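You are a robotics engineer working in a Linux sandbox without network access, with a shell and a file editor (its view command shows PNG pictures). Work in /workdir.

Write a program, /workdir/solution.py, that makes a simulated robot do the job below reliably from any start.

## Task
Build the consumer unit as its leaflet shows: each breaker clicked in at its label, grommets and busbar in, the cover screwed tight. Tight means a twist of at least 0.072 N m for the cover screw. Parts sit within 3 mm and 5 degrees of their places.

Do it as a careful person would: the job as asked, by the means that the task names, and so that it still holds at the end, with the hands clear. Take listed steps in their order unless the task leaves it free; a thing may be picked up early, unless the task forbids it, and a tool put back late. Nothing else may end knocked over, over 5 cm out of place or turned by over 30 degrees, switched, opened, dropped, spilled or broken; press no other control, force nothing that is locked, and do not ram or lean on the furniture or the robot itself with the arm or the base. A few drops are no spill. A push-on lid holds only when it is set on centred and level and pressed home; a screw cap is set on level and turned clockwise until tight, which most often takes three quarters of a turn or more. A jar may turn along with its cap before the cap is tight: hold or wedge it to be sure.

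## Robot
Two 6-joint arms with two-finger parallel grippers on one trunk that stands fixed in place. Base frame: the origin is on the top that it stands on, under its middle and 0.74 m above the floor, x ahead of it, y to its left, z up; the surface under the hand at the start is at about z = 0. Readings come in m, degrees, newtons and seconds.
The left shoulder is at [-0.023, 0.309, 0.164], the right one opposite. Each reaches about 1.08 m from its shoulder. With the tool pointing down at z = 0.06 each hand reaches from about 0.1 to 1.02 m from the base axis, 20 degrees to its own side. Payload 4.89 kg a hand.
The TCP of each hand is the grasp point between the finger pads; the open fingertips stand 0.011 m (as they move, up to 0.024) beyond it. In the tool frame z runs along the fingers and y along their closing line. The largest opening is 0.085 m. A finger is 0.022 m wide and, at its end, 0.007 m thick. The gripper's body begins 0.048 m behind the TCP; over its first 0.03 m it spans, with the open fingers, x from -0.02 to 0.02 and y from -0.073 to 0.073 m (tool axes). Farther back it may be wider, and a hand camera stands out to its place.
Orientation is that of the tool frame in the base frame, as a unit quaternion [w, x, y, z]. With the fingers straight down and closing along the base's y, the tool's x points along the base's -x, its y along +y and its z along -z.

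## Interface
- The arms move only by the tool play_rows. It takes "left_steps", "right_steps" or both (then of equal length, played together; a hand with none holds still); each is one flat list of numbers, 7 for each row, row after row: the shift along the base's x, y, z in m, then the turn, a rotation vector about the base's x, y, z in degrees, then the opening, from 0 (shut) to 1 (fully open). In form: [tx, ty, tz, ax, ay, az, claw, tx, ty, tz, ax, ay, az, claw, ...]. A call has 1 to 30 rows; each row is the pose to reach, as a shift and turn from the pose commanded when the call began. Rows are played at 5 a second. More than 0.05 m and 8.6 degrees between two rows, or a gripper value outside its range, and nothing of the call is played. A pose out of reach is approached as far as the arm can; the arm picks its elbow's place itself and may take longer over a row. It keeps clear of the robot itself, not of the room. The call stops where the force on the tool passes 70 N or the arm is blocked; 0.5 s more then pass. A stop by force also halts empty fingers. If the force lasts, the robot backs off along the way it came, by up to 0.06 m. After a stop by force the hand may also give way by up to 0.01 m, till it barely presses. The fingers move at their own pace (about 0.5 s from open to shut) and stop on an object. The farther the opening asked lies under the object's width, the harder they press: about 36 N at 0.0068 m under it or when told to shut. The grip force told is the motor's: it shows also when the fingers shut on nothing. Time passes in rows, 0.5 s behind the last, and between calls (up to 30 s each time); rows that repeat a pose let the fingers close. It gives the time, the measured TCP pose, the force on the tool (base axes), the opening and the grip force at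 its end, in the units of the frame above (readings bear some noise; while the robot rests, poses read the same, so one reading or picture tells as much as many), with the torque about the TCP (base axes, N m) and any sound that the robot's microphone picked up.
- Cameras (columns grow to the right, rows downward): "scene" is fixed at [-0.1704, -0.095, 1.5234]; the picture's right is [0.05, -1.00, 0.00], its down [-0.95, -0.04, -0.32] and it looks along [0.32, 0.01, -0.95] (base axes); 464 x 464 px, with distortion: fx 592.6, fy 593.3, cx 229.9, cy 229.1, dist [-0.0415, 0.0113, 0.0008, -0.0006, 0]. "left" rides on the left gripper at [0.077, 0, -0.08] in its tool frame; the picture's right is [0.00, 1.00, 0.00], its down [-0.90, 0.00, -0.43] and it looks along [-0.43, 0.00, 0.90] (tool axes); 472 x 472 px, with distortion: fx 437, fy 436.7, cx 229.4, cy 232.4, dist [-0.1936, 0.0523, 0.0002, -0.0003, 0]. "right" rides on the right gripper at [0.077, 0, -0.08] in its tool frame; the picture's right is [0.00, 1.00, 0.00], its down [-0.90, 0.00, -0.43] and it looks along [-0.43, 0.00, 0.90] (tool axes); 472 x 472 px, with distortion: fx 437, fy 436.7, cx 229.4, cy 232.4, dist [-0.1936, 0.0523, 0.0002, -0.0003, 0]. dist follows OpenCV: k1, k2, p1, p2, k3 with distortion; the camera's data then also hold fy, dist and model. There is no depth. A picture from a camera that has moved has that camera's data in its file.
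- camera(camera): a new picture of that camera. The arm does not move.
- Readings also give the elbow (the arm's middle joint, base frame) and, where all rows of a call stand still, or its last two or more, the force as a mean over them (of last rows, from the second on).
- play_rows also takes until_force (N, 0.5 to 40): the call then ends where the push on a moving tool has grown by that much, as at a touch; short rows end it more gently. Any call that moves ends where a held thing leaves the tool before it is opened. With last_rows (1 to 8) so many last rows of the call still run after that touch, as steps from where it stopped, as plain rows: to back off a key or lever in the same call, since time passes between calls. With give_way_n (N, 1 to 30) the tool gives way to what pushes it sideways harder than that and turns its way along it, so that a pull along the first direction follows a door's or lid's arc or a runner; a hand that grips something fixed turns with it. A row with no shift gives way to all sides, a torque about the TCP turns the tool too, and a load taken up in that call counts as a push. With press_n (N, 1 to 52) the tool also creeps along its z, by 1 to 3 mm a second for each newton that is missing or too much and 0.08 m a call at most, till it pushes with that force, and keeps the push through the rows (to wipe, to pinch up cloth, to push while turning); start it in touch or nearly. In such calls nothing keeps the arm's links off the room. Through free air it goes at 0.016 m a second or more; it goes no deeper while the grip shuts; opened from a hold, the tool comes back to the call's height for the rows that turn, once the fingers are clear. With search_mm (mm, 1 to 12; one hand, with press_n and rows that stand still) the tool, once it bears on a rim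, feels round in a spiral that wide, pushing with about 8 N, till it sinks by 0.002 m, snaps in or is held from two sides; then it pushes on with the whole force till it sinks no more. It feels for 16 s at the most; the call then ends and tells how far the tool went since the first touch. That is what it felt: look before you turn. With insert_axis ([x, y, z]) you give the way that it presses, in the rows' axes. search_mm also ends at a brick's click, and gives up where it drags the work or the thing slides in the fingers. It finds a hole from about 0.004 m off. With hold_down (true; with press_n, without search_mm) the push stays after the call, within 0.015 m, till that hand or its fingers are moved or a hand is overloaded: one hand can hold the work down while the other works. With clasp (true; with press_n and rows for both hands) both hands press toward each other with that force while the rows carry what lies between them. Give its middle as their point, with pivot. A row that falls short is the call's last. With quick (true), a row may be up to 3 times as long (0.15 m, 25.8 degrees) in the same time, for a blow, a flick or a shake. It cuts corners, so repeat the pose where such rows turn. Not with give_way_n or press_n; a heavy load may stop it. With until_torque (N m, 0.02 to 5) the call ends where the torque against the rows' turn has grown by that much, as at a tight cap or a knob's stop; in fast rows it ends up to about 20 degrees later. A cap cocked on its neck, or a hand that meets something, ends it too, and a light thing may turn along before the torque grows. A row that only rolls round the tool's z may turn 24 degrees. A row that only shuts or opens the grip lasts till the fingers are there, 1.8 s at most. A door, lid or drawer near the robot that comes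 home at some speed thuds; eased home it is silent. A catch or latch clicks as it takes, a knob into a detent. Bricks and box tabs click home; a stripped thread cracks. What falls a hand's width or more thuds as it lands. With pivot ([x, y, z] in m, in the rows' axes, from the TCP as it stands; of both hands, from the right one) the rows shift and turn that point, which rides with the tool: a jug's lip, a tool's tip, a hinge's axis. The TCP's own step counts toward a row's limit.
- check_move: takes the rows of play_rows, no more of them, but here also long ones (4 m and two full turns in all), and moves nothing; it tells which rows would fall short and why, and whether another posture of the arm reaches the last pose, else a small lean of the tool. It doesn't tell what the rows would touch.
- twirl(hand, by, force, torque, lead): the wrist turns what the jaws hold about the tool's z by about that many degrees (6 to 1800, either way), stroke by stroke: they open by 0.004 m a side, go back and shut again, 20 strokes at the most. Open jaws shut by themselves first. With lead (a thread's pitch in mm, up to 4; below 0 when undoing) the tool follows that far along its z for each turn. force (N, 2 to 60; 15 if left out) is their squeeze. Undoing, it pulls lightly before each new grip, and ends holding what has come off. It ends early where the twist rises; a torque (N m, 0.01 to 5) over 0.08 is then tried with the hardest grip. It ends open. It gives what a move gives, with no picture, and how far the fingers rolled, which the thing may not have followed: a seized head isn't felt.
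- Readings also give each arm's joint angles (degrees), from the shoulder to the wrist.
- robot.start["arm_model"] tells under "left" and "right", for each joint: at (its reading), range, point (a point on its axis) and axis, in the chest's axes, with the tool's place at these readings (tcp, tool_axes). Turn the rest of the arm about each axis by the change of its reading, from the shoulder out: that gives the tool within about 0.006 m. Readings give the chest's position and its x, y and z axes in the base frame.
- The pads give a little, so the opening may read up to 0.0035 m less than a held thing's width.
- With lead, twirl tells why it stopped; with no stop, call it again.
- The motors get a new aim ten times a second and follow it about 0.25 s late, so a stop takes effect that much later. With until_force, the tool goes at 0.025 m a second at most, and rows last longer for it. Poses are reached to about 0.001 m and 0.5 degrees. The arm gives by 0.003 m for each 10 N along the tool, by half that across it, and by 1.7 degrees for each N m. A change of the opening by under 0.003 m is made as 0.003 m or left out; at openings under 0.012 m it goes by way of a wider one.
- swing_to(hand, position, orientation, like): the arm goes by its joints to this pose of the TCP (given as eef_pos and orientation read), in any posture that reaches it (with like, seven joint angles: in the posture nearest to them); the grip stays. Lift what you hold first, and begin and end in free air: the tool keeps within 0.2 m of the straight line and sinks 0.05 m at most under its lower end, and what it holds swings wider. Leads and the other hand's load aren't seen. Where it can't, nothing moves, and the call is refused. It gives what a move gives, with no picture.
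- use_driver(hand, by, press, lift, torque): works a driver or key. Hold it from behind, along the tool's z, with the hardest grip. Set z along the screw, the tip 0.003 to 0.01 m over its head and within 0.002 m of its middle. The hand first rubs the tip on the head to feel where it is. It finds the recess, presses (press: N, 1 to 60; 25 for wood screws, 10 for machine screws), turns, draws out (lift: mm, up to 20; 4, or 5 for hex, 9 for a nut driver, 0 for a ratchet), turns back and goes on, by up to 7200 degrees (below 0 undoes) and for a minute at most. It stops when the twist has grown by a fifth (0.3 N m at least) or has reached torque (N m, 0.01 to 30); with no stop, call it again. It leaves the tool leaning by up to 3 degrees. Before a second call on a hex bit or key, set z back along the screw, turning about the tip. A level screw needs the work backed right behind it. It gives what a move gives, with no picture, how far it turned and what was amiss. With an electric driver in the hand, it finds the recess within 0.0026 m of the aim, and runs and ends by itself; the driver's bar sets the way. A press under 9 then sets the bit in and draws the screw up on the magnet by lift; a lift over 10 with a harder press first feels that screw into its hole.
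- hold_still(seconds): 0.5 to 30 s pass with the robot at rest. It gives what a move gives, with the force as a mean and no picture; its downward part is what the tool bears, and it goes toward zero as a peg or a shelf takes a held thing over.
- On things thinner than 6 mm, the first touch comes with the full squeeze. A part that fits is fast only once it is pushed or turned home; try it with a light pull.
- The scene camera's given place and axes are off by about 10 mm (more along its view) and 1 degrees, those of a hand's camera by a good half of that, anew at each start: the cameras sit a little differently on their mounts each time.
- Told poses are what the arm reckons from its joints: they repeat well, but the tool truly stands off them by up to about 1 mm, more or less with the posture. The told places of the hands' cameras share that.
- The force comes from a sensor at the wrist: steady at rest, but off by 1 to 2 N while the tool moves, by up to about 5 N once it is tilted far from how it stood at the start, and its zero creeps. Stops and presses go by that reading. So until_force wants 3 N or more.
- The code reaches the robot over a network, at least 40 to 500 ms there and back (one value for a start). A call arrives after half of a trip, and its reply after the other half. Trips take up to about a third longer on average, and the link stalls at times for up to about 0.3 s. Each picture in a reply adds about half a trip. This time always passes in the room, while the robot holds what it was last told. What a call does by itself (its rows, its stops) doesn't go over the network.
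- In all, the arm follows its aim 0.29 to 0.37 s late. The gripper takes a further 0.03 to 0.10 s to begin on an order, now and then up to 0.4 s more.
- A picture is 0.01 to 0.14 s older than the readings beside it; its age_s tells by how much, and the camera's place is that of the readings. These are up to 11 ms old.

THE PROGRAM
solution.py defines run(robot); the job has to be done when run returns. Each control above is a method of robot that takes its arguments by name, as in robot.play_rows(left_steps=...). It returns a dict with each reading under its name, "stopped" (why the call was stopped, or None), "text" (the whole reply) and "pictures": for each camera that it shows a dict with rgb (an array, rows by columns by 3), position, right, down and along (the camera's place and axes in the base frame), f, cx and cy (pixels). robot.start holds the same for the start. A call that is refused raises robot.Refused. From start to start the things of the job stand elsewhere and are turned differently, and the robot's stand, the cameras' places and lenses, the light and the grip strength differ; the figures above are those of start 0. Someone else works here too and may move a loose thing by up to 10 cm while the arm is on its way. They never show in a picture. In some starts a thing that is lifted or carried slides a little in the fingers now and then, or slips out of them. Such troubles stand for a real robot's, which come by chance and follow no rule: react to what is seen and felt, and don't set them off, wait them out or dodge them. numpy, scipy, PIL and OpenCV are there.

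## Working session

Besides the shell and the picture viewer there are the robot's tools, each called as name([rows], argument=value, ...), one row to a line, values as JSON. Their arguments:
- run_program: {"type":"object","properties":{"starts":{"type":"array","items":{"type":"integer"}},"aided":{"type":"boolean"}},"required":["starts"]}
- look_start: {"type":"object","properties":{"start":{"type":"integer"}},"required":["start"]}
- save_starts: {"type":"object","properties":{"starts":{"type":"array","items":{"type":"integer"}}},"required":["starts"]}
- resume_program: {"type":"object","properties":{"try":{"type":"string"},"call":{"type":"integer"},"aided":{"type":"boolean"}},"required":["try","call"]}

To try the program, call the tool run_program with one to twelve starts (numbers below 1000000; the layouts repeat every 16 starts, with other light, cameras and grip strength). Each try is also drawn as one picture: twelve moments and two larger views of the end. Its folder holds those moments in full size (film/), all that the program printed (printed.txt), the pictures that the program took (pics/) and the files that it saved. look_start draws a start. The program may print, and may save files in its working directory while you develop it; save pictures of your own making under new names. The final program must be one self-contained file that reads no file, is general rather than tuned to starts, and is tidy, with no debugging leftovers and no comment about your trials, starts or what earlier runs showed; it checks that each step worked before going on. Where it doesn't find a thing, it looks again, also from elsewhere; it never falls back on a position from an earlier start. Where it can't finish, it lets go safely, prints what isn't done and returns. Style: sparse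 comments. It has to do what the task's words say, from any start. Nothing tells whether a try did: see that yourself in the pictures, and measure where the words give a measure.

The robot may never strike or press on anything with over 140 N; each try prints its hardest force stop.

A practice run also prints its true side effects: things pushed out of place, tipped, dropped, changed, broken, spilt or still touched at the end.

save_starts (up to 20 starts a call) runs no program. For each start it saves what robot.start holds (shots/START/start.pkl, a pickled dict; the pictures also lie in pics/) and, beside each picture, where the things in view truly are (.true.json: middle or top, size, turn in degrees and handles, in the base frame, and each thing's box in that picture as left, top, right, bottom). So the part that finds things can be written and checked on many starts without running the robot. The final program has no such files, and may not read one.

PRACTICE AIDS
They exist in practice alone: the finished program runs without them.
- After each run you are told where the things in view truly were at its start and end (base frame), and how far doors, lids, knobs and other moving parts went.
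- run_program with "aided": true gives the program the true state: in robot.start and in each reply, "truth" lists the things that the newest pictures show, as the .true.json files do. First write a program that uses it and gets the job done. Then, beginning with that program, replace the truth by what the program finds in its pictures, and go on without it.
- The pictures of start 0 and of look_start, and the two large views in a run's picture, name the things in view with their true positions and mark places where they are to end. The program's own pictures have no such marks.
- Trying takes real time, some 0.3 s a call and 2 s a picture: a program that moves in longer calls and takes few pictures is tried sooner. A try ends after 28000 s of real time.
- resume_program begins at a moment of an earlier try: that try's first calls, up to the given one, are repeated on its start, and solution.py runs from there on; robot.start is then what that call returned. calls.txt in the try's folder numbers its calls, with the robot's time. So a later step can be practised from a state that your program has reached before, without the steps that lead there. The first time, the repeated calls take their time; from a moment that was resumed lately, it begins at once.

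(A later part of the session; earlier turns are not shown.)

```bash
cd /workdir && cat src/e_heap.py src/e_screw.py src/h_bench.py
```

```text
# ---------------------------------------------------------------- seeing a part that lies anyhow

CUBE_TURNS = Rotation.create_group("O").as_matrix()


class Lines:
    """The straight edges in a picture that aren't those of known things, as the rays to their two ends."""

    def __init__(self, view, known):
        grey = np.uint8(255 * np.clip(view.rgb.mean(2) / 255, 0, 1) ** 0.7)
        ends = cv2.createLineSegmentDetector(cv2.LSD_REFINE_STD, 1.0, 0.6, 0.5).detect(grey)[0].reshape(-1, 2, 2)
        ends = ends[np.linalg.norm(ends[:, 0] - ends[:, 1], axis=1) > 11]
        taken = np.ascontiguousarray(~unveiled(view, view.hides), np.uint8)
        for thing in known:
            edges = Edges(thing.shape, thing.T, view, [t for t in known if t is not thing])
            for point, along in zip(edges.P, edges.along * thing.shape.step / 2) if thing.shape.step < 0.1 else ():
                cv2.polylines(taken, [np.int32(8 * view.project(carry(thing.T, [point - along, point + along])))], False, 1, 3, shift=3)
        u, v = np.clip(np.round(np.linspace(ends[:, 0], ends[:, 1], 9)), 0, view.size - 1).astype(int).T
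        self.eye, self.rays = view.T[:3, 3], view.rays(ends[taken[v, u].mean(1) < 0.7].astype(float)).reshape(-1, 2, 3)
        self.normals = unit(np.cross(self.rays[:, 0], self.rays[:, 1]))
        self.ways = self.rays[:, 1] - self.rays[:, 0]

    def overlap(self, spans, k):
        """The share of each span (two points) that runs beside line k."""
        t = ((unit(spans - self.eye) - self.rays[k, :1]) * self.ways[k, None]).sum(-1) / (self.ways[k, None] ** 2).sum(-1)
        return np.ptp(np.clip(t, 0, 1), axis=1) / (np.ptp(t, axis=1) + 1e-9)

    def support(self, spans):
        """How well the picture bears out each span."""
        miss = np.abs((spans - self.eye) @ self.normals.T).max(1)
        i, k = np.nonzero(miss < 0.003)
        best = np.zeros(len(spans))
        np.maximum.at(best, i, np.exp(-(miss[i, k] / 0.002) ** 2) * np.minimum(1.5 * self.overlap(spans[i], k), 1))
        return best


def loose_edges(views, middle, reach, known):
    """Points along the edges that several pictures agree on and no known thing has, and their directions."""
    lines, solids, found = [Lines(view, known) for view in views], Solids(known), [np.zeros((0, 6))]
    for own in lines:
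        others = [other for other in lines if other is not own]
        for rays, normal in zip(own.rays, own.normals):
            spans = []
            for other in others:
                k = np.flatnonzero((np.abs(other.normals @ normal) < 0.975) & (np.abs(other.normals @ rays.T) > 0.02).all(1))
                meets = own.eye + ((other.normals[k] @ (other.eye - own.eye))[:, None] / (other.normals[k] @ rays.T))[..., None] * rays
                spans.append(meets[(np.abs(meets[..., 2] - 0.09) < 0.095).all(1) & (other.overlap(meets, k) > 0.4)])
            spans = np.concatenate(spans)
            support = sum(other.support(spans) for other in others)
            if support.max(initial=0) > 2.1:
                a, b = spans[support.argmax()]
                points = np.linspace(a, b, 2 + int(np.linalg.norm(b - a) / 0.003))
                free = np.minimum(points[:, 2], solids.gaps(np.c_[points, np.zeros(len(points))])) > 0.003
                free &= np.linalg.norm((points - middle)[:, :2], axis=1) < reach
                found.append(np.c_[points, np.tile(unit(b - a), (len(points), 1))][free])
    return np.hsplit(np.concatenate(found), 2)


def square_frames(along, most=5):
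    """Rotations whose axes many of the directions follow."""
    along, counts = np.unique(along, axis=0, return_counts=True)
    frames, fresh, cos = [], np.ones(len(along)), np.abs(along @ along.T)
    parallel = np.exp((cos - 1) / 0.003) * counts
    for _ in range(most if len(along) else 0):
        first = (parallel @ fresh).argmax()
        second = (parallel @ (0.3 + fresh) * (cos[first] < 0.12)).argmax()
        if cos[first, second] < 0.12:
            frames.append(aiming(along[first], along[second]))
            fresh *= 1 - 0.9 * (cos[second] > 0.99)
        fresh *= cos[first] < 0.99
    return frames


def is_borne(shape, T, known):
    """Whether a part at T rests on the table or on something known, and isn't inside it."""
    balls = moved(T, part_balls(shape))
    return abs(min(balls[:, 2].min(), Solids(known).gaps(balls).min())) < 0.007


def dropped(shape, T, known):
    """Where a part at T comes to rest if it falls straight down."""
    balls, solids = moved(T, part_balls(shape)), Solids(known)
    falls = np.arange(0, balls[:, 2].min(), MM)
    caught = (fall - 0.003 for fall in falls if solids.gaps(balls - [0, 0, fall, 0]).min() < -0.0025)
    return shift(z=-next(caught, balls[:, 2].min())) @ T


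def fallen_poses(shape, points, along, known, most=12):
    """Poses at which many of the points lie on the shape's edges, the best first."""
    found = []
    for frame, cube in itertools.product(square_frames(along), CUBE_TURNS):
        R = frame @ cube
        votes = np.concatenate([((points @ R)[np.abs(along @ R[:, k]) > 0.985, None]
                                 - shape.points[np.abs(shape.tangents[:, k]) > 0.999]).reshape(-1, 3) for k in range(3)])
        cells = np.round((votes - votes.min(0)) / 0.003).astype(int)
        size = cells.max(0) + 1
        tally = np.bincount(np.ravel_multi_index(cells.T, size), minlength=size.prod()).reshape(size)
        tally = ndimage.gaussian_filter(tally.astype(np.float32), 0.6, mode="constant", truncate=2)
        for _ in range(3):
            peak = np.array(np.unravel_index(tally.argmax(), size))
            found.append((tally.max(), pose(R @ (votes.min(0) + 0.003 * peak), R)))
            tally[tuple(slice(max(k - 2, 0), k + 3) for k in peak)] = 0
    poses = []
    for _, T in sorted(found, key=lambda f: -f[0]):
        if len(poses) < most and is_borne(shape, T, known) and not any(alike(shape, T, other) for other in poses):
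            poses.append(T)
    return poses


def alike(shape, A, B):
    """Whether the shape fills the same room in both poses."""
    return np.linalg.norm(carry(A, shape.corners)[:, None] - carry(B, shape.corners), axis=2).min(1).max() < 0.004


# ---------------------------------------------------------------- seeing screws

def screw_outline(T, eye):
    """Points around a screw's silhouette, and the way out at each."""
    sight = unit(carry(inv(T), eye))
    side = unit(np.cross(Z, sight))
    front = np.cross(side, Z) * np.sign(sight[2])
    marks = [(s * r * side + z * Z, s * side) for r, low, high in ((2.25, -13.6, 0), (4.3, 0, 3.8))
             for z in np.arange(low + 0.5, high) for s in (-1, 1)]
    for r, z, way, hidden in ((1.95, -13.8, -1, 0), (3.8, 3.8, 1, 0), (4.3, 0, -1, 2.75)):
        for t in np.arange(0.4 - r, r, 0.9):
            if abs(t) >= hidden:
                d = math.sqrt(r * r - t * t)
                marks.append((t * side - way * d * front + z * Z, t * abs(sight[2]) * side + way * max(d, 0.2 * r) * Z))
    points, out = np.array(marks).transpose(1, 0, 2)
    return carry(T, points * MM), unit(out) @ T[:3, :3].T


def match_screw(poses, shifts, views, others=()):
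    """Of these poses and shifts, the one with the best outline, glints within and calm without; and its score."""
    scores, middle = np.zeros((len(poses), len(shifts))), carry(poses[0], SCREW.centre)
    for view in views:
        light = np.log(view.rgb.mean(2) + 12)
        busy = cv2.GaussianBlur(np.abs(light - cv2.GaussianBlur(light, (0, 0), 1.5)), (0, 0), 0.8)
        chart = np.dstack([cv2.Sobel(light, -1, 1, 0) / 8, cv2.Sobel(light, -1, 0, 1) / 8, busy / (busy + 0.015)])
        slide = (view.project(middle + shifts) - view.project(middle))[:, None]
        scale = view.f[0] * MM / np.linalg.norm(middle - view.T[:3, 3])
        for row, T in zip(scores, poses):
            points, out = screw_outline(T, view.T[:3, 3])
            shown, uv = view.sees(points, others), view.project(points)
            if shown.sum() >= 12:
                uv, out = uv[shown], unit(view.project(points + 1e-4 * out) - uv)[shown]
                on, within, without = (cv2.remap(chart, np.float32(uv + mm * scale * out + slide), None, cv2.INTER_LINEAR)
                                       for mm in (0, -1.2, 1.8))
                step = np.abs((on[..., :2] * out).sum(-1))
                row += (step / (step + 0.04) + 0.5 * (within[..., 2] - without[..., 2])).sum(1) / (0.3 * len(shown) + 0.7 * len(uv))
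    i, k = np.unravel_index(scores.argmax(), scores.shape)
    return pose(shifts[k]) @ poses[i], scores[i, k] / len(views)


def lattice(reach, step):
    ticks = np.arange(-reach, reach + step / 2, step) * MM
    return np.array([(x, y, 0) for x in ticks for y in ticks])


SCREW_LYING = pose((0, 0, 0.0041), ry(79.5))


def lying_screw(near, views, others, reach, yaw=None):
    """The pose and the score of a screw that lies within reach (mm) of a point."""
    def turned(point, headings):
        rest = pose(-carry(SCREW_LYING, SCREW.centre) * [1, 1, 0]) @ SCREW_LYING
        return [pose(point * [1, 1, 0], rz(a)) @ rest for a in headings]

    T, _ = match_screw(turned(near, range(0, 360, 8) if yaw is None else [yaw]), lattice(reach, 0.6), views, others)
    yaws = heading(T[:3, 2]) + np.arange(-9, 10, 1.5) if yaw is None else [yaw]
    return match_screw(turned(carry(T, SCREW.centre), yaws), lattice(1, 0.2), views, others)


# ---------------------------------------------------------------- what is on the table

NEARBY, WIDE = spread((6, 6, 0.4), (0.4, 0.4, 5)), (14, 8, 4, 3, 2, 2)


def block_out(x, y, height):
    return Thing("unseen", Shape([box("grey", x, y, (0, height))], 10000), pose())


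def misfits(parts, T, views, others):
    """How unlike each of these parts of one kind the thing at T is; breakers differ by their levers."""
    if parts[0].paint is None:
        return [0] * len(parts)
    shape = breaker_shape(BREAKERS[parts[0].paint][1], "red")
    levers = [contrast(tones(shape, place, views, others), "red", "white") for place in (T, T @ HALF_TURN)]
    return [(max if part.paint == "white" else min)(unlikeness(lever, part.paint) for lever in levers) for part in parts]


def fit_part(part, T, views, others, loyalty=0.0, **options):
    """Like fit, but whichever way round the part shows best; the other way has to win by loyalty."""
    fits = [fit(part.shape, place, views, others=others, **options) for place in part.look_alikes(T)]
    return max(fits, key=lambda f: (f[1] - 0.4) * f[2] + loyalty * (f is fits[0]))


class Bench:
    """The robot, and what it knows of the table."""

    def __init__(self, robot):
        self.robot = robot
        self.arms = [Arm(self, name) for name in HANDS]
        self.things, self.lost, self.specks, self.shunned, self.floor = [], inventory(), [], [], 0.27
        self.unseen = [block_out((710, 1500), 1500, 420)] + [Thing("foot", FLANGE, pose(a.chain.base)) for a in self.arms]
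        self.stands = [MAST[0]] + [Thing("foot", FOOT, pose(arm.chain.base)) for arm in self.arms]

    def obstacles(self):
        return self.things + self.unseen

    def named(self, name):
        return [t for t in self.things if t.name == name]

    def besides(self, *things):
        return [t for t in self.things if t not in things]

    def find_box(self):
        for arm in self.arms:
            for x, y in itertools.product((0.35, 0.2, 0.5), (0, -0.22, 0.22, -0.44, 0.44)):
                view = arm.look_at((x, y, 0), 0.46, angles((10, 25)))
                if view is not None:
                    T, score, count = spot_box(view, np.array([x, y]), 0.1, pose(), 180)
                    if score > 0.6 and count > 200:
                        return T
        raise Trouble("the box is nowhere to be seen")

    def calibrate(self, arm, T):
        views, side = [], np.sign(arm.chain.base[1])
        for sights in (((110, 25), (45, 45), (0, 5), (-45, 45), (-110, 25)), ((80, 15), (20, 30), (-20, 30), (-80, 15))):
            for yaw, lean in sights:
                views.append(arm.look_at(T[:3, 3] + 0.04 * Z, 0.36, angles((lean, 25), side * yaw + np.array([-20, 0, 20]))))
            views = [v for v in views if v]
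            arm.box, score = calibrate(arm.mount, T, views)
            if score > 0.55:
                return views
        raise Trouble(f"the {arm.name} camera's pictures of the box don't agree")

    def sights(self, arm, shifted):
        """Points that this hand looks at to scan its side of the table."""
        points = [self.centre + [x, y, 0] for k, y in enumerate(np.linspace(-0.42, 0.42, 7))
                  for x in ((-0.22, 0.05), (0.05, -0.22))[k % 2]]
        own = points[6:] if arm.name == "left" else points[:6][::-1]
        return [p + shifted * np.array([0.05, 0.03, 0]) for p in own]

    def scan(self, arm, k=0):
        leans = ((0, 15, 30), (20, 30, 5), (30, 15, 0))[k]
        return [v for v in (arm.look_at(p, 0.41, angles(leans)) for p in self.sights(arm, (0, 1, -1)[k])) if v]

    def survey(self):
        T, views = self.find_box(), []
        self.centre = T[:3, 3] * [1, 1, 0]
        self.area = np.array([(-0.06, self.centre[1] - 0.58), (0.67, self.centre[1] + 0.62)])
        for arm in self.arms:
            views += self.calibrate(arm, T) + self.scan(arm)
            T = arm.box
        self.box = Thing("box", BASE, blend(self.arms[0].box, self.arms[1].box, 0.5))
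        self.things = [self.box]
        for k in range(3):
            views += [view for arm in self.arms[::-1] if k for view in self.scan(arm, k)]
            survey = Survey(views, *self.area)
            self.take_stock(survey, k)
            if not self.lost:
                break
        for part in [part for part in self.lost if part.kind.grips]:
            self.search(part)
        self.specks, self.labels = self.likely_screws(survey, 4), self.read_labels(views)
        self.fence()

    def fence(self):
        """From here on the hands may go low, except beyond what has been looked at."""
        for (_, y), s in zip(self.area, (-1, 1)):
            self.unseen += [block_out((160, 1500), (y / MM, s * 2000), 70),
                            block_out((440, 1500), (y / MM - s * 40, s * 2000), 275),
                            block_out(1500, (s * max(abs(y) / MM + 150, 720), s * 2000), 200)]
        self.floor = 0.1

    def place(self, part, T):
        part.T = T
        self.lost.remove(part)
        self.things.append(part)

    def take_stock(self, survey, depth, hints=()):
        """Places the lost things that the survey shows, the large ones first; the others get their likeliest poses.

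        depth is 0 for the first survey; later ones allow for more."""
        def add(*names, least=0.55):
            lost = {KINDS[name]: [part for part in self.lost if part.kind is KINDS[name]] for name in names}
            wanted = [(kind, kind.plain, kind.rests[:None if depth else kind.usual], len(parts)) for kind, parts in lost.items() if parts]
            best = survey.pick_out(wanted, self.things + self.stands, depth > 0, self.slots() + list(hints))
            found = [thing for score, thing in best if score > least - 0.03 * depth]
            note("   best", *((names, round(s, 2), t.middle.round(3).tolist()) for s, t in best)) if depth and best else 0
            for kind, parts in lost.items():
                seen = [t for t in found if t.name is kind]
                others = [self.things + [t for t in found if t is not thing] for thing in seen]
                costs = [misfits(parts, thing.T, survey.views, rest) for thing, rest in zip(seen, others)]
                for i, k in zip(*linear_sum_assignment(np.reshape(costs, (len(seen), len(parts))))):
                    T = seen[i].T
                    self.place(parts[k], T if kind.twin is None else fit_part(parts[k], T, survey.views, others[i], reaches=(3, 2))[0])
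                for part, (_, thing) in zip((p for p in parts if p in self.lost), (f for f in best if f[1].name is kind and f[1] not in seen)):
                    part.T = thing.T

        survey.forget(self.things if depth else [])
        for name in ("cover", "rack", "holder"):
            add(name, least=0.65)
        survey.forget(self.things)
        add("leaflet")
        add("block")
        for block, driver in itertools.product(self.named("block"), [p for p in self.lost if p.name == "driver"]):
            T, score, _ = fit_part(driver, block.T @ driver.kind.rests[0], survey.views, self.things, reaches=(3, 2))
            note("driver", score)
            if score > 0.4:
                self.place(driver, T)
        survey.forget(self.things if depth else self.named("leaflet") + self.named("driver"))
        add(1, 2, least=0.58)
        if not depth:
            self.things += survey.foreign(self.things + self.stands)
        survey.forget(self.things)
        add("grommet", "busbar", least=0.53)

    def slots(self):
        """Where grommets and busbar may stand in their rack."""
        places = [("grommet", shift(x, 0, 0.008)) for x in (-0.14, -0.08, -0.02)] + [("busbar", shift(0.1, 0, 0.0075))]
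        return [(KINDS[name], T @ place) for rack in self.named("rack") for T in (rack.T, rack.T @ HALF_TURN) for name, place in places]

    def likely_screws(self, survey, most):
        survey.forget(self.things + self.stands)
        specks = [p for _, p in survey.specks(most + 8)]
        return [p for p in specks if ((p[:2] > self.area[0] + 0.06) & (p[:2] < self.area[1] - 0.06)).all()][:most]

    def look_round(self, point, distance, count, others=(), views=()):
        """So many pictures of a point from different sides, beginning with the views at hand."""
        def fresh(yaw, lean, _):
            return all(unit(point - v.T[:3, 3]) @ rz(yaw) @ ry(-lean) @ -Z < 0.95 for v in views)

        views = list(views)
        arms = sorted(self.arms, key=lambda a: abs(np.linalg.norm(point - a.chain.base) - 0.45) + 0.15 * a.parked)
        for farther, arm in itertools.product((0, 0.1), arms):
            while len(views) < count and (
                    view := arm.look_at(point, distance + farther, [a for a in angles((20, 35, 5, 50)) if fresh(*a)], others)):
                views.append(view)
        return views

    def surveys(self, part):
        """Ever wider looks at the table, from where the part was last; with hints at how the lost parts may lie."""
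        if part.T is not None:
            last, middle, views = part.T, part.middle * [1, 1, 0] + 0.03 * Z, []
            for distance, count, reach in ((0.3, 3, 0.16), (0.42, 6, 0.23), (0.3, 9, 0.23))[:2 if part.shape is SCREW else 3]:
                views, hints = self.look_round(middle, distance, count, views=views), [(part.kind, T) for T in (last, dropped(part.shape, last, self.things))]
                if len(views) > 4 and part.shape is not SCREW:
                    edges = loose_edges(views, middle, reach, self.things)
                    hints += [(kind, T) for kind in {p.kind for p in self.lost} for T in fallen_poses(kind.plain, *edges, self.things)]
                yield Survey(views, middle[:2] - reach, middle[:2] + reach), hints
        views = []
        for k in (1, 2):
            views += [view for arm in sorted(self.arms, key=lambda a: a.parked) for view in self.scan(arm, k)]
            yield Survey(views, *self.area), []

    def has_left(self, thing, views):
        """Whether the pictures that show its place all fail to show the thing."""
        scores = []
        for view in views:
            _, score, count = fit(thing.shape, thing.T, [view], NEARBY, reaches=WIDE[1:], others=self.besides(thing))
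            scores += [score] if count > 50 else []
            if max(scores, default=0) > 0.48:
                return False
        note("gone?", thing.name, np.array(scores + [0]))
        return len(scores) > 1

    def search(self, part):
        """Finds a part that has gone astray, and any other that is seen to have moved."""
        self.things, self.lost = self.besides(part), [part]
        if part.shape is SCREW and self.find_screw(part, self.specks if part.T is None else [part.middle]):
            return
        for k, (survey, hints) in enumerate(self.surveys(part)):
            for thing in [t for t in self.things if isinstance(t, Part) and not t.done and t.shape not in (SCREW, LEAFLET_BULK)]:
                if self.has_left(thing, survey.views):
                    self.things.remove(thing)
                    self.lost.append(thing)
            if any(thing.shape is not SCREW for thing in self.lost):
                self.take_stock(survey, max(1, k), hints)
            if part.shape is SCREW and part in self.lost:
                self.find_screw(part, self.likely_screws(survey, 3))
            note("search", len(survey.views), [t.name for t in self.lost], part.middle if part.T is not None else "", part.T[2, :3] if part.T is not None else "")
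            if not any(thing.kind.grips for thing in self.lost):
                return
        raise Trouble("can't find the " + " and the ".join(thing.name for thing in self.lost))

    def find_screw(self, screw, specks):
        """Has a close look at one speck after the other."""
        for speck in specks:
            self.specks = [p for p in self.specks if np.linalg.norm(p - speck) > 0.008]
            views = self.look_round(speck, 0.22, 2, self.things)
            T, score = lying_screw(speck, views, self.things, 12) if views else (None, 0)
            note("speck", speck, score)
            if score > 0.66:
                self.place(screw, T)
                return True
        return False

    def read_labels(self, views):
        """The middle of each breaker's place along the rail, by the colours of the label strip."""
        paints, ways, costs = [p for p in BREAKERS for _ in range(BREAKERS[p][1])], np.arange(-81, 82, 18) * MM, []
        for x in ways:
            P = carry(self.box.T, [(x, 0.072, 0.044), (x, 0.072, 0.0505)])
            facing = [v for v in views if unit(v.T[:3, 3] - P[0]) @ self.box.T[:3, 1] < -0.3 and v.sees(P, [self.box]).all()]
            if not facing:
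                raise Trouble("the labels can't be read")
            ratio = np.median([np.log(np.divide(*(v.sample(v.project(P))[:, 0] + 1))) for v in facing], 0)
            costs.append([unlikeness(ratio, p) for p in paints])
        labels = np.array(paints)[linear_sum_assignment(costs)[1]]
        return {BREAKERS[p][0]: ways[labels == p].mean() for p in BREAKERS}
```

```bash
cd /workdir && cat src/f_parts.py src/i_plan.py
```

```text
# ---------------------------------------------------------------- the parts and the ways to hold them

HALF_TURN = turn(rz(180))
RAIL_Z, SLOT_Y, SLOT_Z, NOTCH_Y, NOTCH_Z, RIM_Z, LID_Z = np.array([17.2, -35, 54.5, 73.45, 51.5, 82.7, 86.3]) * MM
NOTCHES, HOLES = np.array([-60, 0, 60]) * MM, np.array([-104, 104]) * MM
BREAKERS = {"red": ("main switch", 2), "black": ("earth leakage breaker", 2), "purple": ("oven breaker", 1),
            "yellow": ("hob breaker", 1), "blue": ("socket breaker", 1), "orange": ("fan breaker", 1),
            "green": ("lighting breaker", 1), "white": ("blanking piece", 1)}


def resting(shape, R):
    return pose((0, 0, -(shape.corners @ R[2]).min()), R)


class Grip:
    """The TCP's pose on a part, the width that it holds, and the opening that it comes and goes with."""

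    def __init__(self, T, width, opening, cost, final):
        self.T, self.width, self.opening, self.cost, self.final = T, width, opening, cost, final


def grips(across, width, spares, tips, cost=0.0, final=False, ahead=-Z):
    """tips holds (the middle of the fingertips in mm, the hand's lean from ahead about the closing line)."""
    found = []
    for (tip, lean), (k, spare), side in itertools.product(tips, enumerate(spares), (1, -1)):
        R = aiming(from_rotvec(math.radians(lean) * across) @ ahead, side * across)
        T = pose(np.array(tip) * MM - tip_reach(width * MM - 0.002) * R[:, 2], R)
        found.append(Grip(T, width * MM, (width + 2 * spare) * MM, cost + 0.3 * k + final * abs(lean) / 20, final))
    return found


def leaning(leans, low):
    """Fingertips that lean both ways, with their lower corner at this height."""
    return [((0, 0, low + 11 * math.sin(math.radians(a))), s * a) for a in leans for s in (-1, 1)]


def pinches(shape, R):
    """Where pads that close along R's y meet opposite faces, as (cost, width, the middle of the fingertips)."""
    spans = shape.corners @ R
    xs, zs = (np.arange(spans[:, k].min() - lead, spans[:, k].max() + 0.012, 0.002) for k, lead in ((0, 0.012), (2, 0.0275)))
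    plane = np.array([(x, 0, z) for x in xs for z in zs]) @ R.T
    low, high = (np.lib.stride_tricks.sliding_window_view(
        s * (50 - 50 * np.minimum(shape.cast(50 * s * R[:, 1], plane - 50 * s * R[:, 1])[0], 2)).reshape(len(xs), -1), (11, 16))
        for s in (-1, 1))
    for i, k in itertools.product(range(0, low.shape[0], 3), range(low.shape[1])):
        a, b = low[i, k].min(), high[i, k].max()
        area = 4 * ((low[i, k] < a + MM) & (high[i, k] > b - MM)).sum()
        if area >= 12 and 0.006 < b - a < 0.05 and (k < 5 or k % 3 == 0):
            tip = R @ [xs[i + 5], (a + b) / 2, zs[k + 15] + MM]
            yield 2 + 12 / math.sqrt(area) + np.linalg.norm(tip - shape.centre) / 0.04, round(b - a, 3), tip


def makeshift_grips(shape, T):
    """Many ways to pinch a part that lies awkwardly, the best first; it will turn to suit a hand that is askew."""
    twists = [(abs(a) / 20 + abs(b) / 8, turn(rz(a) @ rx(b))) for a in (0, -20, 20, -40, 40) for b in (0, -12, 12)]
    solids, found = Solids([Thing("part", shape, pose())]), []
    for across, angle in itertools.product((X, Y, Z), range(0, 360, 15)):
        R = aiming(from_rotvec(math.radians(angle) * across) @ np.roll(across, 1), across)
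        if T[2, :3] @ R[:, 2] < -0.45:
            found += [(cost + more, width, pose(tip, R) @ twist) for cost, width, tip in pinches(shape, R) for more, twist in twists]
    for cost, width, tip in sorted(found, key=lambda f: f[0]):
        for tool in (tip @ side @ shift(z=-tip_reach(width - 0.002)) for side in (pose(), HALF_TURN) if (T @ tip)[2, 3] > 0):
            for opening in width + np.array([0.007, 0.014, 0.022]):
                if solids.gaps(moved(tool, hand_balls(opening))).min() > 0.0025:
                    yield Grip(tool, width, opening, cost, False)
                    break


class Kind:
    """rests are the ways to lie on the table, the usual ones first; after the turn twin, a part looks much the same."""

    def __init__(self, plain, rests, holds=(), usual=1, twin=None):
        self.plain, self.rests, self.grips, self.usual, self.twin = plain, rests, holds, usual, twin


def breaker_kind(ways):
    plain = breaker_shape(ways, None)
    holds = grips(Y, 44.2, (9, 5), [((x, 0, 49), 0) for x in ((-4, 4) if ways == 1 else (0,))], final=True)
    holds += grips(Y, 44.2, (9, 5), leaning((25, 45, 60, 90), 48.5))
    holds += grips(X, 18 * ways - 0.5, (7,), [((0, 0, 44), 0)] + leaning((25, 50), 42), 0.5)
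    for s, end in itertools.product((-1, 1), repeat=2):
        holds += grips(Z, 45.5, (8,), [((0, 36 * end, 22.75), a) for a in (0, -30 * s * end)], 1.0, ahead=s * X)
    return Kind(plain, [resting(plain, R) for R in (rz(0), ry(90), rx(90))], holds, ways, HALF_TURN)


def grommet_kind():
    holds = grips(Y, 9, (8, 4), [((0, 0, 14), 0)], final=True)
    holds += grips(Y, 9, (8, 4), [((x, 0, 18), 0) for x in (-5, 0, 5)], 0.5, True)
    holds += grips(Y, 9, (8, 4), leaning((25, 45), 12) + leaning((25,), 17) + [((0, 0, 12), a) for a in (-135, 135)])
    holds += grips(X, 34, (7,), [((0, 0, 16), 0)] + [((0, s * y, z), -s * a) for s in (-1, 1)
                                                     for y, z, a in ((4.3, 12, 45), (-3.4, 15, 90))], 0.5)
    rests = [resting(GROMMET, R) for R in (rz(0), rx(90), ry(90), rx(180))]
    return Kind(GROMMET, rests, holds, twin=rests[3])


def busbar_kind():
    def tab(*tips):
        return [((0, s * y, z), -s * a) for y, z, a in tips for s in (-1, 1)]

    holds = grips(X, 21.4, (7,), tab((3, 16, 0), (3.5, 18, 20), (5.4, 15.6, 35)), final=True)
    holds += grips(X, 21.4, (7,), tab((-3.4, 26.5, 90), (1, 20, 65)))
    return Kind(BUSBAR, [pose(), resting(BUSBAR, rx(90))], holds, 2)


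def screw_kind():
    """In a tight place the hand leans, with a corner of the fingertips at or beyond the screw, and may be turned askew."""
    def cornered(x, across, beyond):
        side = np.cross(Z, across)
        return [([x, 0, 0.5] + np.sign(a) * (11 * from_rotvec(math.radians(a) * across) @ side + beyond * side), a)
                for a in (0, -15, 15, -30, 30, -40, 40, -50, 50, -60, 60)]

    holds = [grip for grip in grips(Y, 8.9, (5,), [((8, 0, 0.5), 0)], final=True) if grip.T[0, 0] > 0]
    for askew in range(-75, 91, 15):
        across, cost = rz(askew) @ Y, 0.3 + min(abs(askew), 60) / 30
        if abs(askew) < 45:
            holds += grips(across, 8.9, (5, 3.5), cornered(1.6, across, 0), cost)
        else:
            holds += grips(across, 4.6, (11,), cornered(-4.5, across, 3), cost)
            holds += grips(across, 4.6, (11,), cornered(-4.5, across, 0), cost + 1.5)
    for grip in holds:
        grip.T = inv(SCREW_LYING) @ grip.T
    return Kind(SCREW, [SCREW_LYING], holds)


KINDS = {
    1: breaker_kind(1), 2: breaker_kind(2), "grommet": grommet_kind(), "busbar": busbar_kind(), "screw": screw_kind(),
    "cover": Kind(COVER, [shift(z=0.006)], grips(Y, 11, (5,), [((0, 36.95, 7), 0)], final=True), twin=HALF_TURN),
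    "driver": Kind(DRIVER, [shift(z=0.006)], grips(Y, 42, (12,), [((0, 0, 185), 0)], final=True), twin=HALF_TURN),
    "rack": Kind(RACK, [pose()]), "holder": Kind(HOLDER, [pose()]), "block": Kind(BLOCK, [pose()]),
    "leaflet": Kind(LEAFLET, [pose((0, 0, 0.005), rx(55))]),
}


class Part(Thing):
    """A thing of the job. In its place it may stand in so many ways, evenly turned about z."""

    def __init__(self, name, ways=1, kind=None, shape=None, paint=None):
        self.kind, self.ways, self.paint, self.done = KINDS[kind or name], ways, paint, False
        super().__init__(name, shape or self.kind.plain, None)

    def look_alikes(self, T):
        return [T] if self.kind.twin is None or self.paint == "white" else [T, T @ self.kind.twin]


def inventory():
    parts = [Part(name, 1 + (paint == "white"), width, None if paint == "white" else breaker_shape(width, paint), paint)
             for paint, (name, width) in BREAKERS.items()]
    parts += [Part(name, 2) for name in ("grommet", "grommet", "grommet", "busbar")]
    parts += [Part(name) for name in ("cover", "rack", "holder", "block")]
    return parts + [Part("leaflet", shape=LEAFLET_BULK), Part("driver", 12)]


# ---------------------------------------------------------------- choosing a hand and a grip

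CARRY_Z = 0.112


def approach(tool):
    """The pose from which the hand comes in along its fingers."""
    return tool @ shift(z=-max(0.08, (0.13 - tool[2, 3]) / max(-tool[2, 2], 0.5)))


def hoist(shape, T, tool):
    """The tool pose that takes a part at T clear of all that stands on the table."""
    if shape is SCREW and T[2, 3] < 0.02:
        return approach(tool)
    return shift(z=max(0.025, CARRY_Z - carry(T, shape.corners)[:, 2].min())) @ tool


class Move:
    """Taking a part with this arm and grip to a target: a pose on the table, or at last one in the box's frame."""

    def __init__(self, cost, arm, grip, target, final):
        self.cost, self.arm, self.grip, self.target, self.final = cost, arm, grip, target, final


ROOMY, SETTING, USUAL, TIGHT, SQUEEZE = (0.008, 0.008), (0.005, 0.004), (0.002, 0.001), (0.0005, 0.001), (0.0003, -0.008)
STEEP, RUBBING = 0.45, 20


def is_at(T, goal):
    far, angle = apart(T, goal)
    return far < 0.0025 and angle < 3


def downward(grip, T):
    return -(T @ grip.T)[2, 2]


class Planner:
    def __init__(self, bench, part, without=()):
        self.bench, self.part, self.without, self.spaces = bench, part, [part, *without], {}
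        self.holds = list(itertools.product(bench.arms, part.kind.grips))

    def space(self, arm, gap):
        if (arm, gap) not in self.spaces:
            self.spaces[arm, gap] = arm.space(gap, without=self.without)
        return self.spaces[arm, gap]

    def cost(self, arm, grip, T, margins=USUAL):
        """How awkward it is to take or leave the part at T like this; infinite where it can't be done."""
        tool = T @ grip.T
        if tool[2, 2] > -0.05 or moved(tool, hand_balls(grip.width - 0.002))[:, 2].min() < 0.0003:
            return np.inf
        if self.space(arm, grip.opening).of_hand(tool) < margins[0]:
            return np.inf
        top = hoist(self.part.shape, T, tool)
        way = [arm.chain.ik(P, margin=5) for P in (tool, blend(tool, top, 0.025 / apart(tool, top)[0]), top, approach(tool))]
        if any(q is None or q[2] < 18 or not 14 < q[4] < 166 for q in way) or np.ptp(way, axis=0).max() > 70:
            return np.inf
        room = np.inf
        for q in way:
            gaps = self.space(arm, grip.opening).gaps(q)
            if (gaps < [*margins, 0]).any():
                return np.inf
            room = min(room, gaps[0], gaps[1] + 0.003)
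        if min(self.space(arm, grip.opening).of_hand(P) for end in (top, approach(tool)) for P in line(tool, end, 0.015)) < margins[0]:
            return np.inf
        stretch = max(0, 40 - way[0][2]) / 40 + 0.3 * np.linalg.norm(tool[:3, 3] - arm.chain.base)
        rubs = self.space(arm, grip.width).of_hand(tool) < 0.0003
        return max(0, 1 - room / 0.01) + grip.cost + stretch + RUBBING * rubs

    def options(self, T, holds, margins):
        costs = [(self.cost(arm, grip, T, margins), arm, grip) for arm, grip in holds]
        return sorted((c for c in costs if c[0] < np.inf), key=lambda c: c[0])

    def endings(self, places, holds=None):
        """The ways to put the part in one of these places."""
        holds = holds or [hold for hold in self.holds if hold[1].final]
        goals = [place @ turn(rz(360 * k / self.part.ways)) for place in places for k in range(self.part.ways)]
        moves = [Move(cost, arm, grip, goal, True) for goal in goals
                 for cost, arm, grip in self.options(self.bench.box.T @ goal, holds, TIGHT)]
        return [move for move in moves if move.cost < RUBBING] or moves

    def rests(self):
        """The part's ways to lie, beginning with the present one."""
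        rests = self.part.kind.rests
        rests = rests + [rest @ HALF_TURN for rest in rests if abs(rest[2, 2]) < 0.1]
        present = max(rests, key=lambda rest: rest[2, :3] @ self.part.T[2, :3])
        return [present] + [rest for rest in rests if rest is not present]

    def spots(self, rest):
        """Free places on the table, the handiest first."""
        bench, shape = self.bench, self.part.shape
        (_, low), (_, high) = bench.area
        points = np.array(list(itertools.product(np.arange(0.12, 0.56, 0.02), np.arange(low + 0.12, high - 0.12, 0.02), [0.004])))
        specks = [Thing("speck", SCREW, pose(p)) for p in bench.specks + bench.shunned]
        solids = Solids([t for t in bench.obstacles() + bench.stands + specks if t is not self.part])
        free = solids.gaps(np.c_[points, np.zeros(len(points))])
        way = np.linalg.norm(points - self.part.middle, axis=1) + np.linalg.norm(points - bench.box.middle, axis=1)
        rest, tried = pose(-carry(rest, shape.centre) * [1, 1, 0]) @ rest, []
        for k in np.argsort(0.15 * way - np.minimum(free, 0.09)):
            if free[k] > 0.02 and all(np.linalg.norm(points[k] - p) > 0.035 for p in tried):
                tried.append(points[k])
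                places = [pose(points[k] * [1, 1, 0], rz(yaw)) @ rest for yaw in range(0, 360, 30)]
                yield [T for T in places if solids.gaps(moved(T, part_balls(shape))).min() > 0.012]

    def landings(self, rest, onward):
        """Spot by spot, the free places from which one of the onward holds, if any are given, can take the part again."""
        holds = [hold for hold in onward or () if downward(hold[1], rest) > STEEP]
        for places in itertools.islice(self.spots(rest), 30 if holds or onward is None else 0):
            yield [T for T in places if onward is None or any(self.cost(*hold, T, ROOMY) < np.inf for hold in holds)]

    def to_table(self, rest, starts, onward=None):
        """A move with one of the starts to the handiest landing."""
        starts = [start for start in starts if downward(start[2], rest) > STEEP][:16]
        for places in self.landings(rest, onward) if starts else ():
            moves = [Move(first + cost - downward(grip, T), arm, grip, T, False) for T in places
                     for first, arm, grip in starts for cost in [self.cost(arm, grip, T, SETTING)] if cost < np.inf]
            if moves:
                return min(moves, key=lambda m: m.cost)
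        return None

    def feeders(self, onward):
        """The holds that can lay the part down for one of the onward holds."""
        found = []
        for rest in self.rests():
            places = [T for spot in self.landings(rest, onward) for T in spot]
            found += [hold for hold in self.holds if hold not in found and downward(hold[1], rest) > STEEP
                      and any(self.cost(*hold, T, SETTING) < np.inf for T in places)]
        return found

    def starts(self, margins, failed=()):
        options = self.options(self.part.T, self.holds, margins)
        return [option for option in options if option[1:] not in failed] or options

    def rescue(self, failed):
        """A move to the table by a makeshift grip; the part lands on one of its faces, or else as it is."""
        part, room = self.part, Solids([t for t in self.bench.obstacles() if t is not self.part])
        fitting = (grip for grip in makeshift_grips(part.shape, part.T)
                   if room.gaps(moved(part.T @ grip.T, hand_balls(grip.opening))).min() > SQUEEZE[0]
                   and not any(apart(grip.T, tried.T)[0] < 0.008 and apart(grip.T, tried.T)[1] < 14 for _, tried in failed))
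        starts = (start for grip in fitting for start in self.options(part.T, [(arm, grip) for arm in self.bench.arms], SQUEEZE))
        starts = sorted(itertools.islice(starts, 60), key=lambda start: start[0])
        moves = (self.to_table(rest, starts) for rest in self.rests() + [resting(part.shape, part.T[:3, :3])])
        return next(filter(None, moves), None)

    def next_move(self, places, margins, failed=()):
        """Straight to one of the places if one grip will do, else to the table, nearer to such a grip."""
        starts, endings = self.starts(margins, failed), self.endings(places)
        endings = [end for end in endings if is_at(self.part.T, self.bench.box.T @ end.target)] or endings
        direct = [Move(cost + end.cost, arm, grip, end.target, True)
                  for cost, arm, grip in starts for end in endings if end.arm is arm and end.grip is grip]
        if direct or not starts or self.part.name == "driver":
            return min(direct, key=lambda m: m.cost, default=None)
        onward = list(dict.fromkeys((end.arm, end.grip) for end in endings))
        for level in range(3):
            onward = self.feeders(onward) if level else onward
            for rest in self.rests():
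                if move := self.to_table(rest, starts, onward):
                    return move
        return None
```

```bash
cd /workdir && cat src/g_arm.py && cat dev/rec.py && cat dev/sum.sh dev/n.sh
```

```text
# ---------------------------------------------------------------- moving and looking

class Trouble(Exception):
    """A step didn't work out."""


class Stalled(Trouble):
    """An arm didn't get where it was sent."""


class Astray(Trouble):
    """A part isn't where it was thought to be."""


PARKED = np.array([100.0, -25, 70, 45, 90, 0])
CAMERA_LEAN, EMPTY = 25.5, 0.003


class Arm:
    def __init__(self, bench, name):
        start = bench.robot.start
        self.bench, self.name = bench, name
        self.chain = Chain(start["arm_model"][name], np.array(start["chest position"]))
        self.read(start)
        self.opening = min(self.gap, FULL_GAP)
        self.mount, self.load, self.box, self.way_out = np.eye(4), None, None, None
        self.hold, self.heard, self.stalls = 0.0, "", []
        self.lens = inv(self.T) @ View(start["pictures"][name], self.mount).told

    def read(self, reply):
        w, x, y, z = reply[self.name + "_orientation"]
        self.T = pose(reply[self.name + "_eef_pos"], Rotation.from_quat([x, y, z, w]).as_matrix())
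        self.q = np.delete(np.array(reply[self.name + "_joint angles"], float), 2)
        self.gap, self.force = reply[self.name + "_finger_gap"], np.array(reply[self.name + "_ft_force"])

    @property
    def other(self):
        return next(arm for arm in self.bench.arms if arm is not self)

    @property
    def parked(self):
        return effort(self.q, PARKED) < 0.03

    @property
    def held(self):
        return self.T @ self.load.T

    def call(self, tool, **arguments):
        reply = getattr(self.bench.robot, tool)(**arguments)
        for arm in self.bench.arms:
            arm.read(reply)
        self.heard += str(reply.get("heard", ""))
        if self.load and self.gap < max(self.hold - 0.005, EMPTY):
            raise Astray(f"the {self.load.name} slipped")
        return reply

    def rows(self, poses):
        claw = min(1.0, self.opening / FULL_GAP)
        return {self.name + "_steps": [float(v) for T in poses for v in (
            *(T[:3, 3] - self.T[:3, 3]), *np.degrees(rotvec(T[:3, :3] @ self.T[:3, :3].T)), claw)]}

    def play(self, poses, **options):
        """Plays TCP poses as rows, till they end or one call is stopped; gives the last reply."""
        while True:
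            n = next((k for k, T in enumerate(poses[:30]) if apart(self.T, T)[1] > 165), 30)
            part, poses = poses[:n], poses[n:]
            reply = self.call("play_rows", **self.rows(part), **options)
            if reply["stopped"] or not poses or apart(self.T, part[-1])[0] > 0.008:
                return reply

    def arrive(self, poses, within):
        """Checks that the last of the poses is reached; else notes the posture ahead as one to shun."""
        misses = np.array([apart(self.T, T) for T in poses]) / [within, 3]
        if misses[-1].max() > 1:
            ahead = self.chain.ik(poses[min(misses.sum(1).argmin() + 1, len(poses) - 1)], margin=0)
            note("STALL", self.q, ahead if ahead is not None else "")
            self.stalls += [] if ahead is None else [ahead]
            raise Stalled(f"the {self.name} hand fell short")

    def follow(self, poses, **options):
        if stopped := self.play(poses + poses[-1:], **options)["stopped"]:
            raise Trouble(stopped)
        self.arrive(poses, 0.008)

    def straight(self, T, step=0.01):
        self.follow(line(self.T, T, step), until_force=20)

    def withdraw(self):
        """Gets out by the way that was planned, or else straight up; tells whether it did."""
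        ways, self.way_out = (self.way_out, shift(z=0.08) @ self.T), None
        return ways[0] is None or any(not self.play(line(self.T, T, 0.01), until_force=30)["stopped"] for T in ways)

    def touch(self, T, force=5, step=0.005):
        """Goes straight toward T; tells whether something was met on the way."""
        poses = line(self.T, T, step)
        met = bool(self.play(poses + [T], until_force=force)["stopped"])
        if not met:
            self.arrive(poses, 0.004)
        return met

    def settle(self, T):
        """Comes down to T till it is met closely: the joints stick, but alike each time."""
        for _ in range(4):
            self.follow(line(self.T, shift(z=0.006) @ T, 0.01) + [shift(z=z) @ T for z in (0.008, 0.004, 0)])
            if np.linalg.norm((self.T - T)[:2, 3]) < 0.00025:
                break

    def press(self, force, **options):
        """Pushes down with this force, and eases off again."""
        before = self.force[2]
        self.play([self.T] * 8, press_n=force, insert_axis=[0, 0, -1], **options)
        self.play([shift(z=0.00034 * max(0, self.force[2] - before)) @ self.T] * 2)

    def grip(self, opening):
        self.opening = opening
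        return self.play([self.T] * 3)

    def space(self, gap=None, load=None, without=(), floor=0.0, other=None):
        things = [t for t in self.bench.obstacles() if t not in without]
        balls = None if load is None else moved(load.T, part_balls(load.shape))
        other = arm_things(self.other.chain, PARKED if other is None else other)
        return Space(self.chain, things, other, self.stalls, self.gap if gap is None else gap, balls, floor)

    def way_to(self, q):
        """The postures, a row apart, of a free way above all that may stand on the table."""
        gap = self.gap if self.load else max(self.gap, self.opening)
        space = self.space(gap, self.load, floor=self.bench.floor, other=self.other.q)
        way = route(space, self.q, q, WAY_MARGINS) or route(space, self.q, q, WAY_MARGINS / 3)
        if way is None:
            raise Trouble(f"there is no free way for the {self.name} arm")
        postures, ticks = [], np.linspace(0, 1, 41)
        for a, b in zip(way, way[1:]):
            fine = [self.chain.fk(a + (b - a) * t) for t in ticks]
            steps = np.array([apart(A, B) for A, B in zip(fine, fine[1:])]) / [0.04, 7.5]
            along = np.r_[0, np.cumsum(steps.max(1) + 1e-9)]
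            postures += [a + (b - a) * t for t in np.interp(np.linspace(0, along[-1], math.ceil(along[-1]) + 1), along, ticks)]
        return np.array(postures[1:])

    def travel(self, q):
        """Goes to a posture; where the arm won't go on, it backs off and goes round."""
        if q is None:
            raise Trouble(f"the place is out of the {self.name} arm's reach")
        if self.way_out is not None and apart(self.T, self.way_out)[0] > 0.008:
            self.straight(self.way_out)
        self.way_out = None
        if q is not PARKED and not self.other.parked:
            self.other.travel(PARKED)
        for _ in range(5):
            way = self.way_to(q)
            with contextlib.suppress(Stalled):
                return self.follow([self.chain.fk(posture) for posture in way])
            left = effort(self.q, q)
            self.play(line(self.T, self.chain.fk(way[max(effort(way, self.q).argmin() - 2, 0)])))
            if left < 0.05:
                break
        raise Stalled(f"the {self.name} arm doesn't get through")

    def screens(self, q, other):
        return arm_things(self.chain, q)[:5] + arm_things(self.other.chain, other) + MAST

    def look(self):
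        picture = self.bench.robot.camera(camera=self.name)["pictures"][self.name]
        fingers = Thing("fingers", finger_shape(self.gap), self.T)
        return View(picture, self.mount, [fingers] + self.screens(self.q, self.other.q))

    def outlook(self, target, distance, angles, others=()):
        """The handiest posture for a view of target, of these (heading, lean, cost); None if there is none."""
        options, space = [], self.space(floor=self.bench.floor)
        for yaw, lean, cost in angles:
            R = rz(yaw) @ ry(CAMERA_LEAN - lean) @ DOWN
            T = pose(target - distance * R @ self.lens[:3, 2] - R @ self.lens[:3, 3], R)
            T[2, 3] = max(T[2, 3], self.bench.floor + 0.026)
            q = self.chain.ik(T, margin=8)
            if q is not None:
                options.append((cost + effort(q, self.q), q, carry(T, self.lens[:3, 3])))
        for _, q, eye in sorted(options, key=lambda o: o[0]):
            if (space.gaps(q) >= WAY_MARGINS).all() and in_sight(eye, target[None], [*self.screens(q, PARKED), *others])[0]:
                return q
        return None

    def look_at(self, target, distance, angles, others=()):
        for _ in range(3):
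            q = self.outlook(np.asarray(target, float), distance, angles, others)
            if q is None:
                break
            self.opening = FULL_GAP
            with contextlib.suppress(Stalled):
                self.travel(q)
                return self.look()
        return None


def angles(leans, yaws=range(-180, 180, 15)):
    """Camera headings and leans; each later lean is less welcome."""
    return [(yaw, lean, 0.4 * k) for k, lean in enumerate(leans) for yaw in yaws]


# ---- development only: recording
import pickle, time, sys, traceback, glob, os
class Rec:
    def __init__(s, robot, n=0):
        s.r, s.start, s.Refused, s.n = robot, robot.start, robot.Refused, n
        s.f = open('rec.pkl', 'ab'); s.put('start', {}, robot.start); s.log = open('log.txt', 'a'); s.clock = 0; s.truth = robot.start.get('truth')
    def put(s, name, kw, reply):
        r = dict(reply)
        if r.get('pictures'): r['pictures'] = {k: dict(p, rgb=cv2.imencode('.png', np.asarray(p['rgb']))[1]) for k, p in r['pictures'].items()}
        pickle.dump((name, kw, r), s.f); s.f.flush()
    def __getattr__(s, name):
        if name.startswith('__'): raise AttributeError(name)
        def call(**kw):
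            s.n += 1
            try: reply = getattr(s.r, name)(**kw)
            except s.Refused as e:
                s.put(name, kw, {'refused': str(e)}); print(s.n, name, 'REFUSED', e, file=s.log, flush=True); raise
            s.put(name, kw, reply); s.clock = reply.get('clock', s.clock); s.truth = reply.get('truth') or s.truth
            h = next((k[:-6] for k in kw if k.endswith('_steps')), kw.get('hand', kw.get('camera')))
            o = {k: v for k, v in kw.items() if not k.endswith('_steps')}
            t = reply['text']; t = t.split('chest axes')[-1].split('\n', 1)[1:] if 'chest axes' in t else [t]
            print(s.n, s.clock, name, h, len(kw.get(f'{h}_steps', [])) // 7, o, reply.get(f'{h}_eef_pos', ''), reply.get(f'{h}_ft_force', ''), reply.get(f'{h}_finger_gap', ''), ' | '.join(t).replace('\n', ' | ')[:600], file=s.log, flush=True)
            return reply
        return call
def save_state(bench, name):
    r = bench.robot; bench.robot = None
    class P(pickle.Pickler):
        def persistent_id(s, o):
            if isinstance(o, type) and o.__name__ in globals() and globals()[o.__name__] is o: return ('g', o.__name__)
            if isinstance(o, Kind): return ('k', next(k for k, v in KINDS.items() if v is o))
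            if isinstance(o, Shape):
                for k, v in globals().items():
                    if v is o: return ('g', k)
    with open('state_%s_%d.pkl' % (name, r.n), 'wb') as f: P(f).dump(bench)
    bench.robot = r
def load_state(path):
    class U(pickle.Unpickler):
        def persistent_load(s, p): return KINDS[p[1]] if p[0] == 'k' else globals()[p[1]]
    b = U(open(path, 'rb')).load()
    b.__dict__.setdefault('shunned', [])
    for a in b.arms: a.__dict__.setdefault('stalls', []); a.__dict__.setdefault('hold', 0.0)
    return b
REC = [None]
def note(*a):
    f = lambda x: np.round(x, 1 if np.abs(x).max() > 3 else 2).tolist() if isinstance(x, np.ndarray) else round(float(x), 4 if abs(x) < .1 else 2) if isinstance(x, (float, np.floating)) else str(x)[:90]
    if REC[0] is not None:
        with open('notes.txt', 'a') as h: print(getattr(REC[0], 'n', ''), *map(f, a), file=h)
def resume(robot, path):
    """continue from a saved state"""
    path = glob.glob('/workdir/runs/' + path)[0]
    r = REC[0] = Rec(robot, int(path.split('_')[-1][:-4])); b = load_state(path); b.robot = r
    for a in b.arms: a.read(robot.start)
    return r, b
def true_of(r, name, p):
    return min((t for t in r.truth or [] if t['name'] == name), key=lambda t: np.linalg.norm(t['centre'] - p), default=None)
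def devrun(robot, path=None, last=99):
    t = time.time()
    if path and ',' in path:
        def off(p):
            b = load_state(glob.glob('/workdir/runs/' + p)[0])
            return sum(np.linalg.norm(a.T[:3, 3] - robot.start[a.name + '_eef_pos']) for a in b.arms)
        path = min(path.split(','), key=off)
    if path: r, b = resume(robot, path); first = int(path.split('state_')[1][:2]) + 1
    else: r = REC[0] = Rec(robot); b = Bench(r); first = 0
    try:
        for k, (name, step) in list(enumerate(steps(b)))[first:last + 1]:
            note('==', k, name, round(r.clock), round(time.time() - t)); step(); save_state(b, '%02d' % k)
        note('== DONE', round(r.clock), round(time.time() - t), round(time.process_time()), __import__('resource').getrusage(0).ru_maxrss // 1000)
    except (Trouble, robot.Refused) as e: note('== FAILED', name, e); print('FAILED', name, e)
    except Exception: note('== CRASH'); open('crash.txt', 'w').write(traceback.format_exc()); print(traceback.format_exc()[-200:]); return
    if last == 99: Work(b).clear_hands()
#!/bin/bash
# sum.sh NNN : troubles and ends of a batch
for d in /workdir/runs/$1_start*; do echo "--- ${d##*/}: $(tail -1 $d/notes.txt | cut -c1-120)"; grep -E "DROP|TROUBLE|again|search|gone. .*,.*,|fast| on |CRASH|FAILED" $d/notes.txt | cut -c1-120 | head -${2:-14}; done
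#!/bin/bash
# n.sh run from to
awk -v a=$2 -v b=$3 '$1>=a && $1<=b' /workdir/runs/$1/notes.txt | grep -v -E "firm| box |gone. [a-z ]*.0.$| gap " | cut -c1-${4:-110}
```

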